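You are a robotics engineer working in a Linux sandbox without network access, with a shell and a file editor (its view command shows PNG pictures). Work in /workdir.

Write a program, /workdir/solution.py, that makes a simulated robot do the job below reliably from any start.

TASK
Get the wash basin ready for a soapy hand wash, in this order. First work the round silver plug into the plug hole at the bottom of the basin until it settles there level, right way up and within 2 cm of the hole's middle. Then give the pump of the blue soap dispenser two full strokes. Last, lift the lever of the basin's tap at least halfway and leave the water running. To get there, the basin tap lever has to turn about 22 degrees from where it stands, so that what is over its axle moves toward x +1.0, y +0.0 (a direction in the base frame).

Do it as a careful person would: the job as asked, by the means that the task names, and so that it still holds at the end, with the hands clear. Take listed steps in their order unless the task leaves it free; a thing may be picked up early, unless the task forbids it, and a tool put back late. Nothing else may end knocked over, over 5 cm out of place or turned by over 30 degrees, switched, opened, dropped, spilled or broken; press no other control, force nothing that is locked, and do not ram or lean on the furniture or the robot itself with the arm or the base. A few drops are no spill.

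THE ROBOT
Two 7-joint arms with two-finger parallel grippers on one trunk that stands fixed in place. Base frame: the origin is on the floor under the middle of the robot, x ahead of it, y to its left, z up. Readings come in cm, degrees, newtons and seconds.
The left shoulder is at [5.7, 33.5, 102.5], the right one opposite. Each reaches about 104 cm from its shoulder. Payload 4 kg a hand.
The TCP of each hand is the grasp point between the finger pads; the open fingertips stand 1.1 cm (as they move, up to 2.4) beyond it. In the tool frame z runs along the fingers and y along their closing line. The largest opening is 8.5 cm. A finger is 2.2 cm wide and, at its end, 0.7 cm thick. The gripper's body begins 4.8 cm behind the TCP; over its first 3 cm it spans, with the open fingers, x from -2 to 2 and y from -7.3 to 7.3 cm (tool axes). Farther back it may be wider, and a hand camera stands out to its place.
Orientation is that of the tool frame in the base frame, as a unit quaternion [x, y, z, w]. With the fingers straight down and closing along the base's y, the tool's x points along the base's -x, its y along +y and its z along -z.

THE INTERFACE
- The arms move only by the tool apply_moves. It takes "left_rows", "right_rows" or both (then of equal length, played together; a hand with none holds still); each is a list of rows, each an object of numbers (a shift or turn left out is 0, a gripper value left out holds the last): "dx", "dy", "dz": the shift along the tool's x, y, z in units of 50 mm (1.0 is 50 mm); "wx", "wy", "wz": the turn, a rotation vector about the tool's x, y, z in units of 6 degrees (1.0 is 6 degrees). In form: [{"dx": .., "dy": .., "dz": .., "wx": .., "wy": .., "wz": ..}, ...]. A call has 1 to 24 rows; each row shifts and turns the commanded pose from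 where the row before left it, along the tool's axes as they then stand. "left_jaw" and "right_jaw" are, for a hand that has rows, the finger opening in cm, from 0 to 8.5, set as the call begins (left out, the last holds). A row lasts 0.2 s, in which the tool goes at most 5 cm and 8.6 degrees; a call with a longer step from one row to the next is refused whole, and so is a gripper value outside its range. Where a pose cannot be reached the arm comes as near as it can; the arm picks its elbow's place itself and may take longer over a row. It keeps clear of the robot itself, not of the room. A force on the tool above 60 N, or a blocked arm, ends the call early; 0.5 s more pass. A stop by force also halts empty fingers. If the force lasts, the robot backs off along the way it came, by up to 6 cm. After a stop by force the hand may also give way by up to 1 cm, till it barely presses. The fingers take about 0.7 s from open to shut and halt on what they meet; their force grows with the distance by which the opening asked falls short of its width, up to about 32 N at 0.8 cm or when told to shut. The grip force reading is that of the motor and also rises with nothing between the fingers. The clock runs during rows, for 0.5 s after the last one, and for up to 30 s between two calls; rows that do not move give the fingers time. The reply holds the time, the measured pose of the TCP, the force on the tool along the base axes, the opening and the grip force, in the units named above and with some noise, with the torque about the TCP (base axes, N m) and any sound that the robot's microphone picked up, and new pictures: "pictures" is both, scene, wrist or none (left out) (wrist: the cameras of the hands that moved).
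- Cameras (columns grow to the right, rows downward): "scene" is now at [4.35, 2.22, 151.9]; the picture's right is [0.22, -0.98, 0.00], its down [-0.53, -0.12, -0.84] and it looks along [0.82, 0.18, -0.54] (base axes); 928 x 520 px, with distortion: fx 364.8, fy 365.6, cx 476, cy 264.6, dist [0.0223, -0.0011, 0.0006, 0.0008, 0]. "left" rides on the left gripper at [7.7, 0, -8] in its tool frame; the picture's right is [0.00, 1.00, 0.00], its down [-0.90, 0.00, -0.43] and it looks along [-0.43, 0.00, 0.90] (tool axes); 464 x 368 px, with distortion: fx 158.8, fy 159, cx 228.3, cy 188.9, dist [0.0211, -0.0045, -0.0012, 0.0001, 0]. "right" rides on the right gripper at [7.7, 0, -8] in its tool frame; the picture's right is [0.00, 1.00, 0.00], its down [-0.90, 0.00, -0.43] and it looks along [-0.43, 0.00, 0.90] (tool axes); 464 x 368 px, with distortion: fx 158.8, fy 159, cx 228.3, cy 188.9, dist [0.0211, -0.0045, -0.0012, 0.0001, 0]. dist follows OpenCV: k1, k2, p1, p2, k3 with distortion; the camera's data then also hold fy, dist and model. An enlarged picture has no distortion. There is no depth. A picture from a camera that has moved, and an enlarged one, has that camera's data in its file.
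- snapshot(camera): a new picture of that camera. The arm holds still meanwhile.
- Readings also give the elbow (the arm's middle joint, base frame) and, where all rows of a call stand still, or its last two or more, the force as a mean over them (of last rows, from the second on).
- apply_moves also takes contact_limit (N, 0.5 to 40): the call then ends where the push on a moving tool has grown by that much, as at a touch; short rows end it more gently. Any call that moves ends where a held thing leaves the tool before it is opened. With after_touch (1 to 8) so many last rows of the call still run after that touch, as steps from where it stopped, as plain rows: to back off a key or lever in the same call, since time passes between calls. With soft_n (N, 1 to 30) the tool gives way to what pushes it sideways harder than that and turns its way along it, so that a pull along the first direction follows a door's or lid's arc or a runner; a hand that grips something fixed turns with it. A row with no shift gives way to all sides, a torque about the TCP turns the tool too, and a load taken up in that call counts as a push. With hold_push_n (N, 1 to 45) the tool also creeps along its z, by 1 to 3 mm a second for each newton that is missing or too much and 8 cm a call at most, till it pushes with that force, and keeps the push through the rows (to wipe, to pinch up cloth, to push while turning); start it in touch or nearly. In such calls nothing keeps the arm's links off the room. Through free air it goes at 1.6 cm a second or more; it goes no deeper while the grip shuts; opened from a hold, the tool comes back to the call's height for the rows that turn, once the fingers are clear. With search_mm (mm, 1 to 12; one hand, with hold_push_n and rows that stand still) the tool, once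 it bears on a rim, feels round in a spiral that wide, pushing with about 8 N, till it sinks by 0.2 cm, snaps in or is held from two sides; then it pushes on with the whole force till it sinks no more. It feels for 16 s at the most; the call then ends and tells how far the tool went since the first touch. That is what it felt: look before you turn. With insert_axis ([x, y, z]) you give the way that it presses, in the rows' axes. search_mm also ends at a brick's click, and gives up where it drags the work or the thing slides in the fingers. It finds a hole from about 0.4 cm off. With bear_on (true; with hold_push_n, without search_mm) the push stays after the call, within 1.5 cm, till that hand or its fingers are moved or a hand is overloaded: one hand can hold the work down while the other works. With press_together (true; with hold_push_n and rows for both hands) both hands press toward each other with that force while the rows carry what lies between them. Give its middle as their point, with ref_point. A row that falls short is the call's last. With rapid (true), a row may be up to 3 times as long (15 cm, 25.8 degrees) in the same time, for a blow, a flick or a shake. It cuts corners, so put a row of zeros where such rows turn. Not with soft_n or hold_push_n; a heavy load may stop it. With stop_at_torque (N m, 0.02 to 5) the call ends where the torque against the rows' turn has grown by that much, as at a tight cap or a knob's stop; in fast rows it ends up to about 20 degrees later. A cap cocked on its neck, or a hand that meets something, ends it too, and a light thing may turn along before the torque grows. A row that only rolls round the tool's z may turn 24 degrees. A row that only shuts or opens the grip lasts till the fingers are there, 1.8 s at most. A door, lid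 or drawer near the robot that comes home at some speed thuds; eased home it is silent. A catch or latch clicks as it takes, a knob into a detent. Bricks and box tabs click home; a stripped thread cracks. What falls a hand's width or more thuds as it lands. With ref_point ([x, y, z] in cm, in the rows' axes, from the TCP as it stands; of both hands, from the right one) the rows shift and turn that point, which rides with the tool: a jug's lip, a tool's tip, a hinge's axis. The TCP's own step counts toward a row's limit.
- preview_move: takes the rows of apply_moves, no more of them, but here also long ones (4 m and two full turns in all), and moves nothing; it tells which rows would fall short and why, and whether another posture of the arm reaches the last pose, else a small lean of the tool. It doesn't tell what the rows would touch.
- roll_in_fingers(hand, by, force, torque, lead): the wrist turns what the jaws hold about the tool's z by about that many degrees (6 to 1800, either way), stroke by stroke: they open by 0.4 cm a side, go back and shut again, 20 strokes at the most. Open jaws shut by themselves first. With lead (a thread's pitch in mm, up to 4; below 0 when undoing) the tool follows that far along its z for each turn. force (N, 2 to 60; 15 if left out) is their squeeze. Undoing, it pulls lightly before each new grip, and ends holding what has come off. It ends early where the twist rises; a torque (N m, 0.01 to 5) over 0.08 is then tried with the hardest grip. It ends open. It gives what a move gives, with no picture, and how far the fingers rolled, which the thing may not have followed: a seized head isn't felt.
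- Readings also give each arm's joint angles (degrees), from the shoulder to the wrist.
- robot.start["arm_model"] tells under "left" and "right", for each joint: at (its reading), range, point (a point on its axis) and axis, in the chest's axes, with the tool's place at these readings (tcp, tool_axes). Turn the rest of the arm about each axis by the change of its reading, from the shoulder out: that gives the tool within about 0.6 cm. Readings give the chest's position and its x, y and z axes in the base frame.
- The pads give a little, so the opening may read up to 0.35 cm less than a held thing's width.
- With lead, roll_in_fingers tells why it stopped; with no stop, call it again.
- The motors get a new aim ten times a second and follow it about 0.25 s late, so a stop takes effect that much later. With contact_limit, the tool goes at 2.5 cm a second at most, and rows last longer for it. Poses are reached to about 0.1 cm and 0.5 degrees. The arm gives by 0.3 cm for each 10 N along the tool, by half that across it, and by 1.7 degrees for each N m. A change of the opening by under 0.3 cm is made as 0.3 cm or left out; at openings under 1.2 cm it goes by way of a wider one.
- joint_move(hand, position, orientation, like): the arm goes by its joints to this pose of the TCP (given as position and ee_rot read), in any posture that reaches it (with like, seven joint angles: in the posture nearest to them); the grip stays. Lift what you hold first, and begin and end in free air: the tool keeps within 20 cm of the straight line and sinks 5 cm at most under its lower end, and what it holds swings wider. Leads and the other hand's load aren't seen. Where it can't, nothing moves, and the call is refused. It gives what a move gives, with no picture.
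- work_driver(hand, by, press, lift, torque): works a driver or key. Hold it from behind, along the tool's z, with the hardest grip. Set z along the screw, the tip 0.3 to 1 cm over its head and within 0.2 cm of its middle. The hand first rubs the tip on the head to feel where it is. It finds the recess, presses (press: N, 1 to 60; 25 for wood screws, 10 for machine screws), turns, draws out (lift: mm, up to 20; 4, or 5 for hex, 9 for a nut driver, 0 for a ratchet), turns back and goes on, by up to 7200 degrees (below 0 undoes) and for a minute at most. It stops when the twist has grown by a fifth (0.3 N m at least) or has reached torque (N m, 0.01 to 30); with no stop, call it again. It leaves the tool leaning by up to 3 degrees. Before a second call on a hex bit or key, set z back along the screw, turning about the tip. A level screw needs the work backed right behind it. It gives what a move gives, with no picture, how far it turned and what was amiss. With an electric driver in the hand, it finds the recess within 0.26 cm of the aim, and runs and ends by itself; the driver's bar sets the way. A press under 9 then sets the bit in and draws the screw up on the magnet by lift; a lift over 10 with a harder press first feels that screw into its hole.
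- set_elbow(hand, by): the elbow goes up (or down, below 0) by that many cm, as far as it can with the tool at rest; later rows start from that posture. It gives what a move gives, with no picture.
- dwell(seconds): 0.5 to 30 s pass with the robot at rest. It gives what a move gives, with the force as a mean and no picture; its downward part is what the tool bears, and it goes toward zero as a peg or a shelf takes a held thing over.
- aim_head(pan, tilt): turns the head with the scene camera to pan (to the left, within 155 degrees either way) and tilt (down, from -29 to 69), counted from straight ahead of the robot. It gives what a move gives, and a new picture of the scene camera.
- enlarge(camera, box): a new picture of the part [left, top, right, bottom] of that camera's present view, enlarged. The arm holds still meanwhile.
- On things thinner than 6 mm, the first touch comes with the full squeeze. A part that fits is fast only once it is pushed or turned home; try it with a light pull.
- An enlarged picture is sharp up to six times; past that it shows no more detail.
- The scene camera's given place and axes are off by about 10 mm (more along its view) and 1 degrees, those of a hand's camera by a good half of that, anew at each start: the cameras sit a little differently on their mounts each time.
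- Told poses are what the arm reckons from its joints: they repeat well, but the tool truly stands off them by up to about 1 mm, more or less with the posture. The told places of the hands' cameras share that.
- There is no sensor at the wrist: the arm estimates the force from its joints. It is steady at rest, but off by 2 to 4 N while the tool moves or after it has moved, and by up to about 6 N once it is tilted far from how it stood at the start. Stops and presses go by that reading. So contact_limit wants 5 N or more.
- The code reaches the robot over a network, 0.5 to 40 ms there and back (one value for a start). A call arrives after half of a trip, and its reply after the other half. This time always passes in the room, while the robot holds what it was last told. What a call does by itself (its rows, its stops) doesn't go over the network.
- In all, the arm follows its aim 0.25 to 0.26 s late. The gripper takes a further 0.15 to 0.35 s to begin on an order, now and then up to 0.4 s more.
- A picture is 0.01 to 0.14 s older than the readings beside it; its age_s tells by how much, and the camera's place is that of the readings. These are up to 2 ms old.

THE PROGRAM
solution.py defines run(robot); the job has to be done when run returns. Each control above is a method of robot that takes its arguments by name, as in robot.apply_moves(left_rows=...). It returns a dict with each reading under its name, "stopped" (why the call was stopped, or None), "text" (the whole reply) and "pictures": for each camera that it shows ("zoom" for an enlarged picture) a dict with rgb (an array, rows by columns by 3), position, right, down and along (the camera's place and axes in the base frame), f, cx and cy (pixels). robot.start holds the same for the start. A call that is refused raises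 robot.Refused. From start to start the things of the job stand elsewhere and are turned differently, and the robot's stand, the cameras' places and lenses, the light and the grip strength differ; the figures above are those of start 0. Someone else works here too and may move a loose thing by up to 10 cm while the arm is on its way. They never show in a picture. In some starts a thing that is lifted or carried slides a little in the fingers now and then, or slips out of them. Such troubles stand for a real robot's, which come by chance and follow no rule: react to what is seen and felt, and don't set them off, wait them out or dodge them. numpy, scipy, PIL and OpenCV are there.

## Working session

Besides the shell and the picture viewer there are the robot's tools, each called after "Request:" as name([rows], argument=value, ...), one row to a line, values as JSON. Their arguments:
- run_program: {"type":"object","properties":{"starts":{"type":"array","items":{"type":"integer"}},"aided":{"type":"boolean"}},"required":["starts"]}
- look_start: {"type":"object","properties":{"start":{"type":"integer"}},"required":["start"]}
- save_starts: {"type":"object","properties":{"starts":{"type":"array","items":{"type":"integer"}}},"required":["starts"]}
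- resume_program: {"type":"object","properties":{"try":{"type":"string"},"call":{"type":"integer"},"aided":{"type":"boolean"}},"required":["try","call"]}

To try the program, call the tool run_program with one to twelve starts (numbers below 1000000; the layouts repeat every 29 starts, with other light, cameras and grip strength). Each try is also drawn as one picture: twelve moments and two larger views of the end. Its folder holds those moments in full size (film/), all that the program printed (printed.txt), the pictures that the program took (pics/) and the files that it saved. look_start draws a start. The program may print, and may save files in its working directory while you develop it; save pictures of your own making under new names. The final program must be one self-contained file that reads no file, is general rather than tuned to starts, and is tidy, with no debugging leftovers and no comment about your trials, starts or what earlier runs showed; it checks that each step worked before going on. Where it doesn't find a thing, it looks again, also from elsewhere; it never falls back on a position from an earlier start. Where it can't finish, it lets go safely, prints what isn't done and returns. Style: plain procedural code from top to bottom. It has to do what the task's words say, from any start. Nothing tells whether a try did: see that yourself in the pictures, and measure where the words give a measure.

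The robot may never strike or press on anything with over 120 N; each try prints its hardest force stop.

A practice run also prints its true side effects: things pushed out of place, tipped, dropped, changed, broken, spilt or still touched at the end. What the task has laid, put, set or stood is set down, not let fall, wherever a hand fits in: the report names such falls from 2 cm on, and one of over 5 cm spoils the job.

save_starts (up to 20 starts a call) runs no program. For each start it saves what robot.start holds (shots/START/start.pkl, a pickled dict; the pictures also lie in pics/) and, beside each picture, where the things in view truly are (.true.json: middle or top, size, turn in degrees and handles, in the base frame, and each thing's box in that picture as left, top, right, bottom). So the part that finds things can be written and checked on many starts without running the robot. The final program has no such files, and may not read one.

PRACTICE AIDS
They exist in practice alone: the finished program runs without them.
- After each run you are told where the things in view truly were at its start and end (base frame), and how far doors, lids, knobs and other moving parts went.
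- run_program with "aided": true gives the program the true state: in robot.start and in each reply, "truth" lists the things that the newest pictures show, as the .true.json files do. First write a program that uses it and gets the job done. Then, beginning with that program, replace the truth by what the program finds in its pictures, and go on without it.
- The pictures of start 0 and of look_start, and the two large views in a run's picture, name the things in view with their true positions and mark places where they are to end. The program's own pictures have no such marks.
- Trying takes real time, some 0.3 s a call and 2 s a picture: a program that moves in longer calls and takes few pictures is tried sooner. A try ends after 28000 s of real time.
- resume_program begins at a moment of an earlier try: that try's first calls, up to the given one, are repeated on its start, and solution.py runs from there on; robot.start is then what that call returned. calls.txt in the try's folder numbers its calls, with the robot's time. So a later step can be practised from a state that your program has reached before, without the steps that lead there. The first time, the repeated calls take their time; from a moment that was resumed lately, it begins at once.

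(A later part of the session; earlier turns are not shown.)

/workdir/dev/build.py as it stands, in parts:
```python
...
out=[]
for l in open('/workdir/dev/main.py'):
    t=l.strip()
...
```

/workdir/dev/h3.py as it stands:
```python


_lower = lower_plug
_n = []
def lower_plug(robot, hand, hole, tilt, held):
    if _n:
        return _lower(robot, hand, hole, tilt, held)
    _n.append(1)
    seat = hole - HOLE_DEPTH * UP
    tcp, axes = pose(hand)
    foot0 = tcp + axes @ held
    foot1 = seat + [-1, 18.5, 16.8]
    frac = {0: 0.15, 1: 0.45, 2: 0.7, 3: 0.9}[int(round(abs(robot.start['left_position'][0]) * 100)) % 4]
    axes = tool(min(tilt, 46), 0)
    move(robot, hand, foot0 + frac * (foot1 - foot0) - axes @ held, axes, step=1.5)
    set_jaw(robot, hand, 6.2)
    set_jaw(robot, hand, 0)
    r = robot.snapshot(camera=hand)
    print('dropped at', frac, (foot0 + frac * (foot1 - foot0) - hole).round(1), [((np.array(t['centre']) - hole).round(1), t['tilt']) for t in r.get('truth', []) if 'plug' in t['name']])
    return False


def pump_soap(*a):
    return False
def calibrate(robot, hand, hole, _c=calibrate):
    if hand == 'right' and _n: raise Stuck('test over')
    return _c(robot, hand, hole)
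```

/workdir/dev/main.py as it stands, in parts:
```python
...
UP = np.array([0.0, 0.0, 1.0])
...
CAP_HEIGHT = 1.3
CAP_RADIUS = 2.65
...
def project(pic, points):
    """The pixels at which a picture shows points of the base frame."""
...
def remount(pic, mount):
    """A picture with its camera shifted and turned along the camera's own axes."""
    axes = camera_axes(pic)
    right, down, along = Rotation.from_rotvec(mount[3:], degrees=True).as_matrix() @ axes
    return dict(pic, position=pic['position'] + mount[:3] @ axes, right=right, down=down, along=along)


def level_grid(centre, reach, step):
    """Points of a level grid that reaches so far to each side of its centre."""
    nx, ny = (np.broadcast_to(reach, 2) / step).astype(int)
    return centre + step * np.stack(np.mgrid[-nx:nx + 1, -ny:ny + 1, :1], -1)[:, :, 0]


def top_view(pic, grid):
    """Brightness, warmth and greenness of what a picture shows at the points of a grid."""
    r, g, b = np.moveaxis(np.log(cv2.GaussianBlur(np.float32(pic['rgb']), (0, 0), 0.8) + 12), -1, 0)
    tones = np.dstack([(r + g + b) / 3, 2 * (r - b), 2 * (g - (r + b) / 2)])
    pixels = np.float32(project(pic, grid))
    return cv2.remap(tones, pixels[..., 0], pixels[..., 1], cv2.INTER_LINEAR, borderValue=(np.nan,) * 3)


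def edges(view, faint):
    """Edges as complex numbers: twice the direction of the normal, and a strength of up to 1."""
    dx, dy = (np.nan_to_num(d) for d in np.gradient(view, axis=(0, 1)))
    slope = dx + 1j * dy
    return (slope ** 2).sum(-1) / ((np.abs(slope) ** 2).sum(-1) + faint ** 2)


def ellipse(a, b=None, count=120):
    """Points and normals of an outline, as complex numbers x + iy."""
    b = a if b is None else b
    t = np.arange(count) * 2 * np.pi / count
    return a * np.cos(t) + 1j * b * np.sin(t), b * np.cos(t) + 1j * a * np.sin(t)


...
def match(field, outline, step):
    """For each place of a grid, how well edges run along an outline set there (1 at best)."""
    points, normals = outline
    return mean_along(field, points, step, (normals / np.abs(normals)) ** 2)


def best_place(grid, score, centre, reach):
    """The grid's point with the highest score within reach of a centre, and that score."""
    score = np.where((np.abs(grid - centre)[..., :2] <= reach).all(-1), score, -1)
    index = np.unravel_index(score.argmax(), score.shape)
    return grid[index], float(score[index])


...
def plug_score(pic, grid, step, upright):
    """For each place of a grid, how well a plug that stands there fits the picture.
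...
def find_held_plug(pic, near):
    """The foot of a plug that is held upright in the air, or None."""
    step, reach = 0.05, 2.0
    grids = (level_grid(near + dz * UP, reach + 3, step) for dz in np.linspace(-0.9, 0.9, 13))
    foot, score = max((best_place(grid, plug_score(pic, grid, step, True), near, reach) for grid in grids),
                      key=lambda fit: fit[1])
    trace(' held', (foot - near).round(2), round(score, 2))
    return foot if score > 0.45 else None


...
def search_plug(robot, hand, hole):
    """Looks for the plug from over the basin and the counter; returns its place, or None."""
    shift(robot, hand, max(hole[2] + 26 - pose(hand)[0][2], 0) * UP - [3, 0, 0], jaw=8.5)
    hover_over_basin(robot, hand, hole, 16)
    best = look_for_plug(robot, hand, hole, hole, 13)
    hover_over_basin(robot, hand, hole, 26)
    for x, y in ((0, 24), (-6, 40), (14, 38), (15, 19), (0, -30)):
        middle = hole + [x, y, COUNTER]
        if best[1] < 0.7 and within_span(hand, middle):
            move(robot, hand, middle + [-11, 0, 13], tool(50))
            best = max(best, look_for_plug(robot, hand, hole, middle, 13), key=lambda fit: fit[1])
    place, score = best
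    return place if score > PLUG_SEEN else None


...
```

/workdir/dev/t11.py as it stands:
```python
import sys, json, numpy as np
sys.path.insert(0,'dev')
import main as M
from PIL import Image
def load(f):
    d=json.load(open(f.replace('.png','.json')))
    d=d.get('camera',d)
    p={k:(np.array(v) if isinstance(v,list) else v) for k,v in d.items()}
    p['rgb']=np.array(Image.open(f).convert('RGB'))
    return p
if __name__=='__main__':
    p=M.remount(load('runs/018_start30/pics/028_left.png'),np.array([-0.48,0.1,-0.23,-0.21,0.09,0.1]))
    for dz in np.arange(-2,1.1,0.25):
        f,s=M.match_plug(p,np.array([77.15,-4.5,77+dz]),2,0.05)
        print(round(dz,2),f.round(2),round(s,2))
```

Request:
run_program(starts=[3333,51,56,2048,73])

```text
start 3333: the program ran to its end; ended at 161 s after 116 calls; force stops 0; side effects: none; picture: runs/040_start3333/film.png
truly, at the start (base frame, cm): basin plug middle [101.2, 35.4, 89.0], turned 177.0 degrees; soap dispenser pump middle [98.9, -21.1, 105.7], slid to -0.0 (shut 0.0, open 1.4); basin tap lever middle [91.6, -0.5, 95.7], turned to -0.0 degrees (shut 0.0, open 28.0)
truly, at the end (base frame, cm): basin plug middle [76.9, 0.5, 75.5], turned 146.0 degrees; soap dispenser pump middle [98.9, -21.2, 105.7], slid to -0.0 (shut 0.0, open 1.4); basin tap lever middle [92.2, -0.5, 96.5], turned to 26.4 degrees (shut 0.0, open 28.0)
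truly, parts that move: soap dispenser pump slides from 0 (shut) to 14 (open) mm: -0 at the start, -0 to -0 on the way, -0 at the end; basin tap lever turns from 0 (shut) to 28 (open) degrees: -0 at the start, -0 to 26.4 on the way, 26.4 at the end; vanity centre door turns from 0 (shut) to 88 (open) degrees: 0 at the start, 0 to 0 on the way, 0 at the end; vanity second door turns from 0 (shut) to 88 (open) degrees: 0 at the start, 0 to 0 on the way, 0 at the end; vanity fourth door turns from 0 (shut) to 88 (open) degrees: 0 at the start, 0 to 0 on the way, 0 at the end; vanity first door turns from 0 (shut) to 88 (open) degrees: 0 at the start, 0 to 0 on the way, 0 at the end; shower gel flip cap turns from 0 (shut) to 130 (open) degrees: -0 at the start, -0 to -0 on the way, -0 at the end; shampoo flip cap turns from 0 (shut) to 130 (open) degrees: -0 at the start, -0 to -0 on the way, -0 at the end
The plug is seated.
Soap stroke 1: the fingertips went down 1.8 cm.
Soap stroke 2: the fingertips went down 1.7 cm.
The tap lever stands at about 28 degrees.
The basin is ready.

start 51: the program ran to its end; ended at 152 s after 104 calls; force stops 0; side effects: none; picture: runs/040_start51/film.png
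truly, at the start (base frame, cm): basin plug middle [92.2, 30.0, 89.0], turned -5.0 degrees; soap dispenser pump middle [98.9, -19.5, 105.7], slid to -0.0 (shut 0.0, open 1.4); basin tap lever middle [91.6, -5.5, 95.7], turned to -0.0 degrees (shut 0.0, open 28.0)
truly, at the end (base frame, cm): basin plug middle [76.7, -4.5, 75.5], turned -38.0 degrees; soap dispenser pump middle [98.9, -19.5, 105.7], slid to -0.0 (shut 0.0, open 1.4); basin tap lever middle [92.2, -5.5, 96.5], turned to 26.9 degrees (shut 0.0, open 28.0)
truly, parts that move: soap dispenser pump slides from 0 (shut) to 14 (open) mm: -0 at the start, -0 to -0 on the way, -0 at the end; basin tap lever turns from 0 (shut) to 28 (open) degrees: -0 at the start, -0 to 26.9 on the way, 26.9 at the end; vanity second door turns from 0 (shut) to 88 (open) degrees: 0 at the start, 0 to 0 on the way, 0 at the end; vanity centre door turns from 0 (shut) to 88 (open) degrees: 0 at the start, 0 to 0 on the way, 0 at the end; vanity fourth door turns from 0 (shut) to 88 (open) degrees: 0 at the start, 0 to 0 on the way, 0 at the end; vanity first door turns from 0 (shut) to 88 (open) degrees: 0 at the start, 0 to 0 on the way, 0 at the end; shower gel flip cap turns from 0 (shut) to 130 (open) degrees: -0 at the start, -0 to -0 on the way, -0 at the end; shampoo flip cap turns from 0 (shut) to 130 (open) degrees: -0 at the start, -0 to -0 on the way, -0 at the end
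The plug is seated.
Soap stroke 1: the fingertips went down 1.6 cm.
Soap stroke 2: the fingertips went down 1.7 cm.
The tap lever stands at about 28 degrees.
The basin is ready.

start 56: the program ran to its end; ended at 149 s after 98 calls; force stops 0; side effects: none; picture: runs/040_start56/film.png
truly, at the start (base frame, cm): basin plug middle [101.2, 35.4, 89.0], turned 177.0 degrees; soap dispenser pump middle [98.9, -21.1, 105.7], slid to -0.0 (shut 0.0, open 1.4); basin tap lever middle [91.6, -0.5, 95.7], turned to -0.0 degrees (shut 0.0, open 28.0)
truly, at the end (base frame, cm): basin plug middle [77.1, 0.4, 75.6], turned 152.0 degrees; soap dispenser pump middle [98.9, -21.1, 105.7], slid to -0.0 (shut 0.0, open 1.4); basin tap lever middle [92.2, -0.5, 96.4], turned to 26.2 degrees (shut 0.0, open 28.0)
truly, parts that move: soap dispenser pump slides from 0 (shut) to 14 (open) mm: -0 at the start, -0 to -0 on the way, -0 at the end; basin tap lever turns from 0 (shut) to 28 (open) degrees: -0 at the start, -0 to 26.2 on the way, 26.2 at the end; vanity centre door turns from 0 (shut) to 88 (open) degrees: 0 at the start, 0 to 0 on the way, 0 at the end; vanity second door turns from 0 (shut) to 88 (open) degrees: 0 at the start, 0 to 0 on the way, 0 at the end; vanity fourth door turns from 0 (shut) to 88 (open) degrees: 0 at the start, 0 to 0 on the way, 0 at the end; vanity first door turns from 0 (shut) to 88 (open) degrees: 0 at the start, 0 to 0 on the way, 0 at the end; shower gel flip cap turns from 0 (shut) to 130 (open) degrees: -0 at the start, -0 to -0 on the way, -0 at the end; shampoo flip cap turns from 0 (shut) to 130 (open) degrees: -0 at the start, -0 to -0 on the way, -0 at the end
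The plug is seated.
Soap stroke 1: the fingertips went down 1.6 cm.
Soap stroke 2: the fingertips went down 1.6 cm.
The tap lever stands at about 28 degrees.
The basin is ready.

start 2048: the program ran to its end; ended at 155 s after 100 calls; force stops 0; side effects: none; picture: runs/040_start2048/film.png
truly, at the start (base frame, cm): basin plug middle [69.9, 49.4, 89.0], turned 163.0 degrees; soap dispenser pump middle [98.9, -9.5, 105.7], slid to -0.0 (shut 0.0, open 1.4); basin tap lever middle [91.6, 4.5, 95.7], turned to -0.0 degrees (shut 0.0, open 28.0)
truly, at the end (base frame, cm): soap dispenser pump middle [98.9, -9.5, 105.7], slid to -0.0 (shut 0.0, open 1.4); basin tap lever middle [92.2, 4.5, 96.5], turned to 27.7 degrees (shut 0.0, open 28.0)
truly, parts that move: soap dispenser pump slides from 0 (shut) to 14 (open) mm: -0 at the start, -0 to -0 on the way, -0 at the end; basin tap lever turns from 0 (shut) to 28 (open) degrees: -0 at the start, -0 to 27.7 on the way, 27.7 at the end; vanity centre door turns from 0 (shut) to 88 (open) degrees: 0 at the start, 0 to 0 on the way, 0 at the end; vanity second door turns from 0 (shut) to 88 (open) degrees: 0 at the start, 0 to 0 on the way, 0 at the end; vanity fourth door turns from 0 (shut) to 88 (open) degrees: 0 at the start, 0 to 0 on the way, 0 at the end; vanity first door turns from 0 (shut) to 88 (open) degrees: 0 at the start, 0 to 0 on the way, 0 at the end; shower gel flip cap turns from 0 (shut) to 130 (open) degrees: -0 at the start, -0 to -0 on the way, -0 at the end; shampoo flip cap turns from 0 (shut) to 130 (open) degrees: -0 at the start, -0 to -0 on the way, -0 at the end
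The plug is seated.
Soap stroke 1: the fingertips went down 1.6 cm.
Soap stroke 2: the fingertips went down 1.7 cm.
The tap lever stands at about 28 degrees.
The basin is ready.

start 73: the program ran to its end; ended at 138 s after 94 calls; force stops 0; side effects: none; picture: runs/040_start73/film.png
truly, at the start (base frame, cm): basin plug middle [85.4, -2.4, 89.0], turned -121.0 degrees; soap dispenser pump middle [83.9, -61.5, 105.7], slid to -0.0 (shut 0.0, open 1.4); basin tap lever middle [76.6, -45.5, 95.7], turned to -0.0 degrees (shut 0.0, open 28.0)
truly, at the end (base frame, cm): soap dispenser pump middle [83.9, -61.5, 105.7], slid to -0.0 (shut 0.0, open 1.4); basin tap lever middle [77.2, -45.5, 96.4], turned to 25.8 degrees (shut 0.0, open 28.0)
truly, parts that move: soap dispenser pump slides from 0 (shut) to 14 (open) mm: -0 at the start, -0 to -0 on the way, -0 at the end; basin tap lever turns from 0 (shut) to 28 (open) degrees: -0 at the start, -0 to 25.8 on the way, 25.8 at the end; shower gel flip cap turns from 0 (shut) to 130 (open) degrees: -0 at the start, -0 to -0 on the way, -0 at the end; vanity centre door turns from 0 (shut) to 88 (open) degrees: 0 at the start, 0 to 0 on the way, 0 at the end; vanity second door turns from 0 (shut) to 88 (open) degrees: 0 at the start, 0 to 0 on the way, 0 at the end; vanity first door turns from 0 (shut) to 88 (open) degrees: 0 at the start, 0 to 0 on the way, 0 at the end; shampoo flip cap turns from 0 (shut) to 130 (open) degrees: -0 at the start, -0 to -0 on the way, -0 at the end
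The plug is seated.
Soap stroke 1: the fingertips went down 1.6 cm.
Soap stroke 2: the fingertips went down 1.6 cm.
The tap lever stands at about 28 degrees.
The basin is ready.
```

```bash
cd /workdir && for s in 3333 51 56 2048 73; do echo == $s; grep -E "mount|hole|feel|plug|held|down|grip" runs/040_start$s/log.txt | grep -v "plug False" | cut -d' ' -f2- | tr -s ' ' | tr '\n' '|' | sed 's/plug True/p/g' | cut -c1-760; echo; done
```

```text
== 3333
 p [22.1, 33.85, 13.0] 0.48| p [23.6, -28.15, 13.0] 0.52| mount [-0.33 -0.35 -0.42 0.05 -0. -0.52] 0.7| hole [77. 0.55 75. ] 1.13| feel 6 [77.05 0.61 74.44]| p [0.0, -0.32, 0.0] 0.42| p [-12.16, 31.76, 13.0] 0.25| p [-16.88, 29.12, 13.0] 0.31| p [23.76, 34.8, 13.0] 0.64| p [4.04, 28.44, 13.0] 0.38| p [24.0, 34.72, 13.0] 0.84| p [24.24, 34.72, 13.0] 1.05| p [24.24, 34.72, 13.0] 1.06| grip 54 0 5.35| held [-0.05 -0.05 0.15] 0.7| down [ 0.03 -0.01 0.13]| p [0.08, 0.0, 0.0] 0.86| feel 18 [77.29 0.28 76.38]| p [-0.08, -0.08, 0.0] 0.98| mount [-0.37 0.13 -0.8 0.06 -0.07 -0.33] 0.28|

== 51
 p [14.45, 33.1, 13.0] 0.68| mount [-0.35 0.54 1.37 0. 0.29 -0.07] 0.37| hole [77.15 -4.6 75. ] 1.34| feel 6 [77.2 -4.64 74.58]| p [15.09, 34.54, 13.0] 0.99| p [15.49, 36.62, 13.0] 0.24| p [20.85, 40.22, 13.0] 0.84| p [21.01, 40.3, 13.0] 1.06| p [21.09, 40.38, 13.0] 0.82| grip 44 0 5.33| held [ 0.25 -0.05 -0.9 ] 0.58| down [-0.2 0.06 0.17]| p [-0.24, 0.0, 0.0] 0.96| feel 18 [77.02 -4.66 76.49]| p [-0.24, 0.0, 0.0] 0.99| mount [ 0.15 0.12 -0.6 -0.1 -0.07 -0.34] 0.34|

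== 56
 p [25.7, 35.65, 13.0] 0.88| mount [-0.09 0.01 1.67 0.06 0.16 0.2 ] 0.44| hole [77.45 0.3 75. ] 1.25| feel 6 [77.53 0.25 74.54]| p [24.02, 35.01, 13.0] 1.02| p [23.94, 34.93, 13.0] 1.09| p [23.86, 34.93, 13.0] 1.0| grip 53 0 5.36| held [ 0.45 -0.1 -0.9 ] 0.5| down [-0.38 0.08 0.17]| p [-0.16, 0.0, 0.0] 0.97| feel 18 [77.71 0.09 76.48]| p [-0.24, 0.08, 0.0] 1.0| mount [-0.08 -0.21 0.21 -0.02 0.32 0.28] 0.28|

== 2048
 p [-6.7, 43.15, 13.0] 0.63| mount [-0.05 0.88 0.12 0.26 -0.23 -0.64] 0.29| hole [77.6 5.4 75. ] 1.25| feel 6 [77.62 5.42 74.54]| p [-7.34, 44.03, 13.0] 1.04| p [-7.5, 43.95, 13.0] 0.96| p [-7.58, 44.03, 13.0] 0.84| grip 42 0 5.35| held [ 0.05 -0.05 0. ] 0.66| down [-0.03 -0. 0.15]| p [0.0, 0.0, 0.0] 0.94| feel 18 [77.75 5.35 76.49]| p [0.24, 0.08, 0.0] 0.93| mount [ 0.61 -1.08 -0.77 -0.06 -0.09 -0.02] 0.34|

== 73
 p [24.35, 42.85, 13.0] 0.84| mount [0.21 0.11 0.95 0.07 0.34 0.51] 0.29| hole [ 62.25 -44.5 75. ] 1.23| feel 6 [ 62.29 -44.46 74.47]| p [23.07, 42.13, 13.0] 0.97| p [23.15, 42.13, 13.0] 1.04| p [23.23, 42.05, 13.0] 0.96| grip 48 0 5.31| held [-0.05 0.05 0. ] 0.52| down [ 0.13 -0.04 0.16]| p [0.16, 0.08, 0.0] 0.89| feel 18 [ 62.47 -44.49 76.44]| p [0.0, 0.16, 0.0] 0.95|
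```

```bash
cd /workdir && cat > dev/t20.py <<'EOF'
import sys,glob,re
sys.path.insert(0,'dev')
from t11 import load, M
import numpy as np
from PIL import Image
M.trace=lambda *a:None
num=lambda l:np.array([float(x) for x in re.findall(r'-?\d+\.\d*',l[l.index('['):l.index(']')])])
tiles=[]
for d in sorted(glob.glob('runs/040_*'))+sorted(glob.glob('runs/035_*')):
    L=open(d+'/log.txt').read().split('\n')
    mount=num([l for l in L if 'mount' in l][0]); hole=num([l for l in L if 'hole' in l][0]); hole[2]=num([l for l in L if 'feel 6' in l][0])[2]+.5
    foot=hole+2*M.UP
    c=[(abs(np.linalg.norm(load(f)['position']-foot)-13.5),f) for f in sorted(glob.glob(d+'/pics/*t.png'))]
    f=min(c)[1]; p=M.remount(load(f),mount)
    out=[]
    for dz in np.linspace(-1.2,.9,8):
        g=M.level_grid(foot+dz*M.UP,5,.05); pl,s=M.best_place(g,M.plug_score(p,g,.05,True),foot,2); out.append('%2d(%+.2f)'%(100*s,pl[0]-foot[0]))
    print(d[5:].ljust(14),'%+.1f'%mount[2],*out)
    u,v=M.project(p,foot+1.3*M.UP); tiles.append(Image.fromarray(p['rgb']).crop((u-55,v-55,u+55,v+55)).resize((220,220),Image.BICUBIC))
W=Image.new('RGB',(1100,220))
for i,t in enumerate(tiles[:5]): W.paste(t,(220*i,0))
W.save('dev/v20.png')
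EOF
echo "dz: -1.2 -0.9 -0.6 -0.3 0 .3 .6 .9"; python dev/t20.py
```

```text
dz: -1.2 -0.9 -0.6 -0.3 0 .3 .6 .9
040_start2048  +0.1 48(+0.50) 51(+0.40) 52(+0.30) 58(+0.10) 65(+0.05) 60(+0.05) 51(+0.20) 49(+0.05)
040_start3333  -0.4 39(-0.35) 41(-0.30) 45(-0.10) 57(+0.00) 67(-0.05) 67(-0.05) 56(+0.00) 50(+0.10)
040_start51    +1.4 63(+0.30) 57(+0.25) 52(+0.20) 45(+0.05) 57(-0.10) 48(-0.15) 48(-0.25) 50(+0.05)
040_start56    +1.7 60(+0.50) 50(+0.45) 40(+0.75) 39(+0.55) 41(+0.35) 41(+0.45) 42(-0.05) 42(-0.10)
040_start73    +0.9 57(+0.50) 52(+0.40) 44(+0.30) 43(-0.05) 52(-0.05) 45(-0.05) 40(-0.10) 39(-0.15)
035_start18    -0.2 51(+0.40) 56(+0.35) 57(+0.30) 68(+0.10) 72(+0.10) 64(+0.15) 50(-0.05) 48(+0.15)
035_start19    -1.1 55(-0.25) 54(-0.20) 67(+0.00) 80(-0.05) 78(+0.00) 67(+0.00) 65(-0.25) 65(-0.25)
035_start22    -0.2 46(+0.10) 48(+0.00) 50(+0.00) 51(+0.00) 61(-0.10) 54(-0.10) 52(-0.20) 47(-0.25)
035_start24    -0.6 51(+0.35) 52(+0.20) 56(+0.00) 71(-0.05) 73(-0.05) 63(+0.00) 49(-0.15) 46(-0.05)
035_start26    +0.4 45(-0.50) 48(-0.40) 54(-0.30) 57(-0.15) 78(-0.10) 78(-0.10) 63(-0.05) 56(-0.10)
035_start5     -0.5 52(+0.15) 52(+0.00) 53(-0.05) 60(-0.20) 65(-0.20) 58(-0.15) 50(-0.40) 46(+0.00)
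```

View /workdir/dev/v20.png

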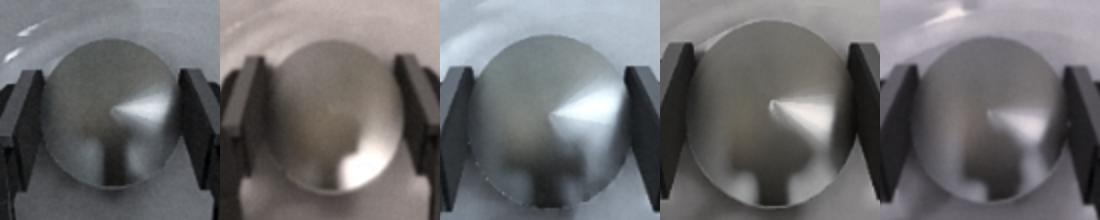

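```bash
cd /workdir && sed -e 's|g=M.level_grid(foot+dz\*M.UP,5,.05); pl,s=M.best_place(g,M.plug_score(p,g,.05,True),foot,2)|g=M.level_grid(foot+dz*M.UP,5,.05); pl,s=M.best_place(g,M.match(M.edges(cv2.GaussianBlur(M.top_view(p,g+1.3*M.UP),(0,0),1.5),.01),M.ellipse(2.65),.05),foot,2)|' -e 's/^import numpy as np/import numpy as np, cv2/' dev/t20.py > dev/t21.py; echo "dz: -1.2 -0.9 -0.6 -0.3 0 .3 .6 .9"; python dev/t21.py; echo; sed -e 's|cv2.GaussianBlur(M.top_view(p,g+1.3\*M.UP),(0,0),1.5),.01|M.top_view(p,g+1.3*M.UP),.03|' dev/t21.py > dev/t22.py; python dev/t22.py
```

```text
dz: -1.2 -0.9 -0.6 -0.3 0 .3 .6 .9
040_start2048  +0.1 47(+0.55) 49(+0.40) 53(+0.20) 62(+0.05) 66(+0.05) 62(+0.05) 59(-0.20) 61(-0.25)
040_start3333  -0.4 43(-0.40) 47(+0.05) 51(-0.05) 63(-0.05) 72(-0.05) 71(-0.05) 65(+0.00) 60(+0.10)
040_start51    +1.4 63(+0.30) 61(+0.30) 55(+0.20) 58(-0.10) 67(-0.10) 61(-0.10) 59(-0.10) 58(+0.05)
040_start56    +1.7 60(+0.55) 55(+0.45) 48(+0.40) 57(+0.10) 68(+0.10) 67(+0.15) 62(-0.05) 56(-0.05)
040_start73    +0.9 56(+0.55) 53(+0.40) 52(+0.30) 66(-0.05) 70(-0.05) 65(+0.00) 64(-0.15) 62(-0.15)
035_start18    -0.2 52(+0.40) 56(+0.35) 56(+0.35) 67(+0.10) 71(+0.05) 70(+0.10) 63(-0.10) 64(-0.15)
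035_start19    -1.1 50(+0.35) 53(-0.05) 67(+0.00) 74(+0.00) 77(+0.05) 71(+0.05) 64(+0.15) 65(+0.15)
035_start22    -0.2 51(+0.10) 52(+0.05) 53(+0.05) 54(-0.15) 61(-0.15) 58(-0.15) 58(-0.20) 58(-0.30)
035_start24    -0.6 50(+0.35) 52(+0.20) 59(-0.05) 70(-0.05) 72(-0.05) 68(+0.00) 64(-0.15) 59(-0.15)
035_start26    +0.4 40(-0.55) 42(-0.40) 50(-0.30) 64(-0.15) 76(-0.10) 78(-0.10) 71(-0.10) 59(-0.10)
035_start5     -0.5 51(+0.20) 52(+0.00) 51(+0.05) 56(-0.25) 59(-0.20) 54(-0.20) 51(-0.15) 52(+0.00)

040_start2048  +0.1 36(+0.50) 37(+0.40) 39(+0.30) 45(+0.05) 59(+0.05) 54(+0.05) 44(-0.05) 44(-0.20)
040_start3333  -0.4 37(-0.35) 39(-0.30) 42(-0.10) 51(+0.00) 61(-0.05) 62(+0.00) 48(+0.00) 42(+0.15)
040_start51    +1.4 46(+0.25) 42(+0.20) 41(+0.15) 41(+0.05) 57(-0.10) 49(-0.10) 40(-0.25) 39(+0.05)
040_start56    +1.7 49(+0.50) 43(+0.45) 39(-0.05) 43(+0.05) 65(+0.15) 62(+0.15) 47(+0.00) 40(-0.05)
040_start73    +0.9 42(+0.45) 42(+0.35) 43(+0.25) 52(+0.00) 65(+0.00) 54(+0.00) 44(-0.10) 43(-0.10)
035_start18    -0.2 39(+0.45) 43(+0.40) 46(+0.30) 52(+0.10) 65(+0.10) 60(+0.10) 47(-0.05) 46(-0.10)
035_start19    -1.1 37(+0.30) 37(-0.20) 48(+0.00) 65(+0.00) 67(+0.00) 57(+0.00) 47(+0.10) 49(+0.15)
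035_start22    -0.2 36(+0.20) 39(+0.05) 42(+0.05) 43(+0.00) 53(-0.10) 47(-0.15) 43(-0.25) 42(-0.30)
035_start24    -0.6 37(+0.35) 39(-0.10) 43(+0.00) 57(+0.00) 65(+0.00) 56(+0.00) 44(-0.15) 41(-0.15)
035_start26    +0.4 33(-0.50) 37(-0.40) 40(-0.30) 46(-0.15) 69(-0.10) 70(-0.10) 52(-0.05) 43(+0.10)
035_start5     -0.5 37(+0.10) 39(+0.05) 40(-0.05) 45(-0.20) 51(-0.20) 45(-0.15) 38(-0.30) 35(-0.30)
```

```bash
cd /workdir && python - <<'EOF'
s=open('dev/main.py').read()
def sub(old,new):
    global s
    assert s.count(old)==1,(s.count(old),old)
    s=s.replace(old,new)
sub('''    """The foot of a plug that is held upright in the air, or None."""
    step, reach = 0.05, 2.0
    grids = (level_grid(near + dz * UP, reach + 3, step) for dz in np.linspace(-0.9, 0.9, 13))
    foot, score = max((best_place(grid, plug_score(pic, grid, step, True), near, reach) for grid in grids),
                      key=lambda fit: fit[1])
''','''    """The foot of a plug that is held upright in the air, from the rim of its cap; or None."""
    step, reach, fits = 0.05, 2.0, []
    for dz in np.linspace(-0.9, 0.9, 13):
        grid = level_grid(near + dz * UP, reach + 3, step)
        field = edges(top_view(pic, grid + CAP_HEIGHT * UP), 0.03)
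        fits.append(best_place(grid, match(field, ellipse(CAP_RADIUS), step), near, reach))
    foot, score = max(fits, key=lambda fit: fit[1])
''')
sub("((0, 24), (-6, 40), (14, 38), (15, 19), (0, -30))","((0, 24), (-4, 40), (17, 36), (15, 19), (0, -30))")
open('dev/main.py','w').write(s)
EOF
cat dev/main.py dev/h3.py > solution.py
```

```text
(no output)
```

Request:
run_program(starts=[3333,0,4,15,19], aided=true)

```text
start 3333: the program ran to its end; ended at 261 s after 267 calls; force stops 0; side effects: basin plug tipped; picture: runs/041_start3333/film.png
truly, at the start (base frame, cm): basin plug middle [101.2, 35.4, 89.0], turned 177.0 degrees; soap dispenser pump middle [98.9, -21.1, 105.7], slid to -0.0 (shut 0.0, open 1.4); basin tap lever middle [91.6, -0.5, 95.7], turned to -0.0 degrees (shut 0.0, open 28.0)
truly, at the end (base frame, cm): basin plug middle [78.2, 0.4, 75.5], turned 79.0 degrees; soap dispenser pump middle [98.9, -21.1, 105.7], slid to -0.0 (shut 0.0, open 1.4); basin tap lever middle [91.6, -0.5, 95.7], turned to -0.0 degrees (shut 0.0, open 28.0)
truly, parts that move: soap dispenser pump slides from 0 (shut) to 14 (open) mm: -0 at the start, -0 to -0 on the way, -0 at the end; basin tap lever turns from 0 (shut) to 28 (open) degrees: -0 at the start, -0 to -0 on the way, -0 at the end; vanity centre door turns from 0 (shut) to 88 (open) degrees: 0 at the start, 0 to 0 on the way, 0 at the end; vanity second door turns from 0 (shut) to 88 (open) degrees: 0 at the start, 0 to 0 on the way, 0 at the end; vanity fourth door turns from 0 (shut) to 88 (open) degrees: 0 at the start, 0 to 0 on the way, 0 at the end; vanity first door turns from 0 (shut) to 88 (open) degrees: 0 at the start, 0 to 0 on the way, 0 at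 the end
dropped at 0.45 [12.6 27.4 16.3] [(array([ 8.5, 23.3, 15.4]), 171)]
The plug is not in the hole yet; looking for it.
The plug is not in the hole yet; looking for it.
The plug is not in the hole yet; looking for it.
The plug is not in the hole yet; looking for it.
The plug is not in the hole yet; looking for it.
Not done: seating the plug, two strokes of the soap pump, opening the tap

start 0: the program ran to its end; ended at 142 s after 145 calls; force stops 0; side effects: basin plug tipped; basin plug was dropped, not set down; picture: runs/041_start0/film.png
truly, at the start (base frame, cm): basin plug middle [86.3, 30.1, 89.0], turned 100.0 degrees; soap dispenser pump middle [98.9, -21.1, 105.7], slid to -0.0 (shut 0.0, open 1.4); basin tap lever middle [91.6, -0.5, 95.7], turned to -0.0 degrees (shut 0.0, open 28.0)
truly, at the end (base frame, cm): basin plug middle [76.2, -0.9, 75.5], turned 60.0 degrees; soap dispenser pump middle [98.9, -21.1, 105.7], slid to -0.0 (shut 0.0, open 1.4); basin tap lever middle [91.6, -0.5, 95.7], turned to -0.0 degrees (shut 0.0, open 28.0)
truly, parts that move: soap dispenser pump slides from 0 (shut) to 14 (open) mm: -0 at the start, -0 to -0 on the way, -0 at the end; basin tap lever turns from 0 (shut) to 28 (open) degrees: -0 at the start, -0 to -0 on the way, -0 at the end; vanity centre door turns from 0 (shut) to 88 (open) degrees: 0 at the start, 0 to 0 on the way, 0 at the end; vanity second door turns from 0 (shut) to 88 (open) degrees: 0 at the start, 0 to 0 on the way, 0 at the end; vanity fourth door turns from 0 (shut) to 88 (open) degrees: 0 at the start, 0 to 0 on the way, 0 at the end; vanity first door turns from 0 (shut) to 88 (open) degrees: 0 at the start, 0 to 0 on the way, 0 at the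 end
dropped at 0.7 [ 1.8 21.8 16.3] [(array([-1.4, -1.3,  0.5]), 171)]
The plug is not in the hole yet; looking for it.
The plug is not in the hole yet; looking for it.
The plug is not in the hole yet; looking for it.
The plug is not in the hole yet; looking for it.
The plug is not in the hole yet; looking for it.
Not done: seating the plug, two strokes of the soap pump, opening the tap

start 4: the program ran to its end; ended at 137 s after 139 calls; force stops 0; side effects: basin plug tipped; basin plug was dropped, not set down; picture: runs/041_start4/film.png
truly, at the start (base frame, cm): basin plug middle [82.4, 41.2, 89.0], turned 17.0 degrees; soap dispenser pump middle [98.9, -15.2, 105.7], slid to -0.0 (shut 0.0, open 1.4); basin tap lever middle [91.6, -0.5, 95.7], turned to -0.0 degrees (shut 0.0, open 28.0)
truly, at the end (base frame, cm): basin plug middle [76.4, 1.7, 75.5], turned 158.0 degrees; soap dispenser pump middle [98.9, -15.2, 105.7], slid to -0.0 (shut 0.0, open 1.4); basin tap lever middle [91.6, -0.5, 95.7], turned to -0.0 degrees (shut 0.0, open 28.0)
truly, parts that move: soap dispenser pump slides from 0 (shut) to 14 (open) mm: -0 at the start, -0 to -0 on the way, -0 at the end; basin tap lever turns from 0 (shut) to 28 (open) degrees: -0 at the start, -0 to -0 on the way, -0 at the end; vanity centre door turns from 0 (shut) to 88 (open) degrees: 0 at the start, 0 to 0 on the way, 0 at the end; vanity second door turns from 0 (shut) to 88 (open) degrees: 0 at the start, 0 to 0 on the way, 0 at the end; vanity fourth door turns from 0 (shut) to 88 (open) degrees: 0 at the start, 0 to 0 on the way, 0 at the end; vanity first door turns from 0 (shut) to 88 (open) degrees: 0 at the start, 0 to 0 on the way, 0 at the end
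dropped at 0.9 [-0.4 20.7 16.3] [(array([-1. ,  1.3,  0.5]), 171)]
The plug is not in the hole yet; looking for it.
The plug is not in the hole yet; looking for it.
The plug is not in the hole yet; looking for it.
The plug is not in the hole yet; looking for it.
The plug is not in the hole yet; looking for it.
Not done: seating the plug, two strokes of the soap pump, opening the tap

start 15: the program ran to its end; ended at 109 s after 72 calls; force stops 0; side effects: none; picture: runs/041_start15/film.png
truly, at the start (base frame, cm): basin plug middle [85.4, -2.4, 89.0], turned -121.0 degrees; soap dispenser pump middle [83.9, -61.5, 105.7], slid to -0.0 (shut 0.0, open 1.4); basin tap lever middle [76.6, -45.5, 95.7], turned to -0.0 degrees (shut 0.0, open 28.0)
truly, at the end (base frame, cm): basin plug middle [62.6, -44.6, 75.5], turned -142.0 degrees; soap dispenser pump middle [83.9, -61.5, 105.7], slid to -0.0 (shut 0.0, open 1.4); basin tap lever middle [76.6, -45.5, 95.7], turned to -0.0 degrees (shut 0.0, open 28.0)
truly, parts that move: soap dispenser pump slides from 0 (shut) to 14 (open) mm: -0 at the start, -0 to -0 on the way, -0 at the end; basin tap lever turns from 0 (shut) to 28 (open) degrees: -0 at the start, -0 to -0 on the way, -0 at the end; shower gel flip cap turns from 0 (shut) to 130 (open) degrees: -0 at the start, -0 to -0 on the way, -0 at the end; vanity centre door turns from 0 (shut) to 88 (open) degrees: 0 at the start, 0 to 0 on the way, 0 at the end; vanity second door turns from 0 (shut) to 88 (open) degrees: 0 at the start, 0 to 0 on the way, 0 at the end; vanity first door turns from 0 (shut) to 88 (open) degrees: 0 at the start, 0 to 0 on the way, 0 at the end
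dropped at 0.45 [11.9 31.5 16.3] [(array([12.4, 28.7, 14. ]), 0)]
The plug is not in the hole yet; looking for it.
The plug is seated.
Broke off: test over
Not done: two strokes of the soap pump, opening the tap

start 19: the program ran to its end; ended at 136 s after 145 calls; force stops 0; side effects: basin plug tipped; basin plug was dropped, not set down; basin plug was let fall 14 cm into its place; picture: runs/041_start19/film.png
truly, at the start (base frame, cm): basin plug middle [75.3, 38.6, 89.0], turned -78.0 degrees; soap dispenser pump middle [98.9, -20.8, 105.7], slid to -0.0 (shut 0.0, open 1.4); basin tap lever middle [91.6, -0.5, 95.7], turned to -0.0 degrees (shut 0.0, open 28.0)
truly, at the end (base frame, cm): basin plug middle [76.3, -0.4, 75.5], turned 147.0 degrees; soap dispenser pump middle [98.9, -20.8, 105.7], slid to -0.0 (shut 0.0, open 1.4); basin tap lever middle [91.6, -0.5, 95.7], turned to -0.0 degrees (shut 0.0, open 28.0)
truly, parts that move: soap dispenser pump slides from 0 (shut) to 14 (open) mm: -0 at the start, -0 to -0 on the way, -0 at the end; basin tap lever turns from 0 (shut) to 28 (open) degrees: -0 at the start, -0 to -0 on the way, -0 at the end; vanity centre door turns from 0 (shut) to 88 (open) degrees: 0 at the start, 0 to 0 on the way, 0 at the end; vanity second door turns from 0 (shut) to 88 (open) degrees: 0 at the start, 0 to 0 on the way, 0 at the end; vanity fourth door turns from 0 (shut) to 88 (open) degrees: 0 at the start, 0 to 0 on the way, 0 at the end; vanity first door turns from 0 (shut) to 88 (open) degrees: 0 at the start, 0 to 0 on the way, 0 at the end
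dropped at 0.7 [-2.7 22.5 16.3] [(array([-1. , -0.6,  0.5]), 171)]
The plug is not in the hole yet; looking for it.
The plug is not in the hole yet; looking for it.
The plug is not in the hole yet; looking for it.
The plug is not in the hole yet; looking for it.
The plug is not in the hole yet; looking for it.
Not done: seating the plug, two strokes of the soap pump, opening the tap
```

```bash
cd /workdir && for d in runs/041_*; do echo == $d; grep -E "feel|plug|held|down|grip" $d/log.txt | grep -v "plug False" | cut -d' ' -f2- | tr -s ' ' | tr '\n' '|' | sed -E 's/plug True/p/g; s/([0-9]\.[0-9])[0-9]([],])/\1\2/g' | cut -c1-800; echo; done
```

```text
== runs/041_start0
 p [9.5, 29.3, 13.0] 0.92| feel 6 [77.67 0.4 74.5]| p [9.0, 29.7, 13.0] 1.07| p [8.8, 29.6, 13.0] 1.04| p [8.7, 29.6, 13.0] 0.66| grip 42 0 5.28| p [-1.6, -1.2, 0.0] 0.69| p [-10.3, 34.2, 13.0] 0.34| p [-14.7, 29.0, 13.0] 0.32| p [6.3, 46.4, 13.0] 0.32| p [4.8, 29.0, 13.0] 0.35| p [-1.8, -1.5, 0.0] 0.55| p [-0.2, -0.0, 0.0] 0.48| p [-1.9, -1.8, 0.0] 0.53| p [-1.6, -1.2, 0.0] 0.67| p [-10.4, 34.2, 13.0] 0.32| p [-9.4, 45.2, 13.0] 0.33| p [6.4, 46.4, 13.0] 0.29| p [4.8, 29.1, 13.0] 0.33| p [-1.8, -1.5, 0.0] 0.59| p [-1.6, -1.5, 0.0] 0.5| p [-1.8, -1.6, 0.0] 0.52| p [-1.8, -1.8, 0.0] 0.51| p [-1.6, -1.2, 0.0] 0.67| p [-10.3, 34.2, 13.0] 0.35| p [-14.7, 28.9, 13.0] 0.33| p [6.2, 46.7, 13.0] 0.29| p [4.7, 29.0, 13.0] 0.38| p [-1.8, -1.4, 0.0] 0.54| p [-0.1, -0.0, 0.0] 0.49| p [-1.8, -1.7, 0.0] 

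== runs/041_start15
 p [21.8, 41.2, 13.0] 0.63| feel 6 [ 62.55 -44.51 74.5]| p [23.0, 42.1, 13.0] 0.87| p [23.0, 42.1, 13.0] 1.0| p [23.0, 42.0, 13.0] 0.96| grip 48 0 5.31| p [0.2, -0.1, 0.0] 0.41| p [12.9, 28.8, 13.0] 0.86| p [12.5, 28.8, 13.0] 1.07| p [12.4, 28.8, 13.0] 1.07| p [12.4, 28.8, 13.0] 0.77| grip 42 0 5.37| held [ 0. -0.05 0. ] 0.7| down [ 0.09 -0.02 0.1]| p [0.0, 0.0, 0.0] 0.99| feel 18 [ 62.64 -44.58 76.4]| p [0.0, 0.0, 0.0] 0.98|

== runs/041_start19
 p [-1.9, 37.9, 13.0] 0.84| feel 6 [77.28 0.21 74.5 ]| p [-1.8, 38.1, 13.0] 1.14| p [-3.5, 39.9, 13.0] 0.23| p [-6.1, 31.5, 13.0] 1.14| p [-6.0, 31.6, 13.0] 1.04| p [-6.1, 31.7, 13.0] 0.98| grip 42 0 5.26| p [-1.4, -0.6, 0.0] 0.65| p [-11.9, 31.6, 13.0] 0.25| p [-14.4, 29.6, 13.0] 0.3| p [6.7, 42.8, 13.0] 0.29| p [4.7, 28.2, 13.0] 0.32| p [-1.5, -0.8, 0.0] 0.53| p [-1.6, -0.9, 0.0] 0.47| p [-1.9, -1.2, 0.0] 0.53| p [-1.4, -0.6, 0.0] 0.62| p [-11.9, 31.0, 13.0] 0.28| p [-9.2, 45.1, 13.0] 0.31| p [7.0, 42.9, 13.0] 0.28| p [4.9, 28.5, 13.0] 0.31| p [-1.6, -0.9, 0.0] 0.52| p [-0.3, 0.0, 0.0] 0.44| p [-1.8, -1.2, 0.0] 0.52| p [-1.4, -0.6, 0.0] 0.66| p [-9.4, 11.0, 3.5] 0.31| p [-14.2, 39.0, 13.0] 0.3| p [23.8, 24.3, 13.0] 0.31| p [4.5, 28.4, 13.0] 0.31| p [-1.5, -0.8, 0.0] 0.5| p [-1.6, -0.9, 0

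== runs/041_start3333
 p [22.1, 33.8, 13.0] 0.44| p [23.6, -28.1, 13.0] 0.52| feel 6 [77.04 0.41 74.4]| p [0.0, -0.3, 0.0] 0.44| p [-9.6, 28.8, 13.0] 0.26| p [-9.2, 44.9, 13.0] 0.32| p [23.8, 34.8, 13.0] 0.67| p [3.8, 28.7, 13.0] 0.35| p [24.0, 34.7, 13.0] 0.81| p [24.2, 34.8, 13.0] 1.06| p [24.2, 34.8, 13.0] 1.04| grip 55 0 5.35| p [0.3, -0.1, 0.0] 0.42| p [7.5, 23.3, 14.3] 0.61| p [-9.2, 44.9, 13.0] 0.3| p [8.4, 23.2, 14.3] 0.28| p [8.2, 23.0, 14.3] 0.41| p [8.0, 23.2, 14.3] 0.57| p [8.4, 23.2, 14.3] 0.56| p [8.6, 23.4, 14.3] 0.64| grip 42 0 5.27| held [-0.15 0.05 -0.3 ] 0.61| down [ 0.12 -0.11 0.2 ]| p [-0.0, 0.0, 0.0] 0.67| p [-0.6, 0.0, 0.0] 0.6| p [-12.0, 31.9, 13.0] 0.27| p [-14.8, 29.6, 13.0] 0.31| p [6.6, 43.0, 13.0] 0.27| p [4.0, 28.6, 13.0] 0.35| p [-0.8, -0.1, 0.0] 0.65| p [-0.4, -0.0, 0.0] 0.66| p 

== runs/041_start4
 p [5.6, 40.1, 13.0] 0.9| feel 6 [77.47 0.46 74.5]| p [5.1, 40.7, 13.0] 1.11| p [5.1, 40.7, 13.0] 1.07| p [5.0, 40.7, 13.0] 0.97| grip 42 0 5.33| p [-1.2, 1.5, 0.0] 0.63| p [-10.3, 11.0, 3.9] 0.3| p [-9.4, 45.1, 13.0] 0.33| p [6.7, 46.8, 13.0] 0.35| p [21.4, 10.6, 13.0] 0.29| p [-1.5, 1.3, 0.0] 0.47| p [-0.4, -0.3, 0.0] 0.45| p [-1.7, 1.0, 0.0] 0.53| p [-1.3, 1.4, 0.0] 0.64| p [-11.1, 35.1, 13.0] 0.29| p [-9.3, 45.1, 13.0] 0.34| p [6.7, 47.0, 13.0] 0.31| p [21.4, 10.6, 13.0] 0.32| p [-1.4, 1.4, 0.0] 0.47| p [-0.3, -0.2, 0.0] 0.5| p [-1.6, 1.0, 0.0] 0.48| p [-1.2, 1.4, 0.0] 0.61| p [-10.3, 11.0, 3.9] 0.28| p [-9.3, 45.1, 13.0] 0.36| p [6.8, 46.9, 13.0] 0.3| p [21.4, 10.6, 13.0] 0.31| p [-0.3, -0.1, 0.0] 0.47| p [-0.3, -0.2, 0.0] 0.47| p [-1.6, 1.0, 0.0] 0.5| p [-1.2, 1.5, 0.0] 0.63| p [-10.
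```

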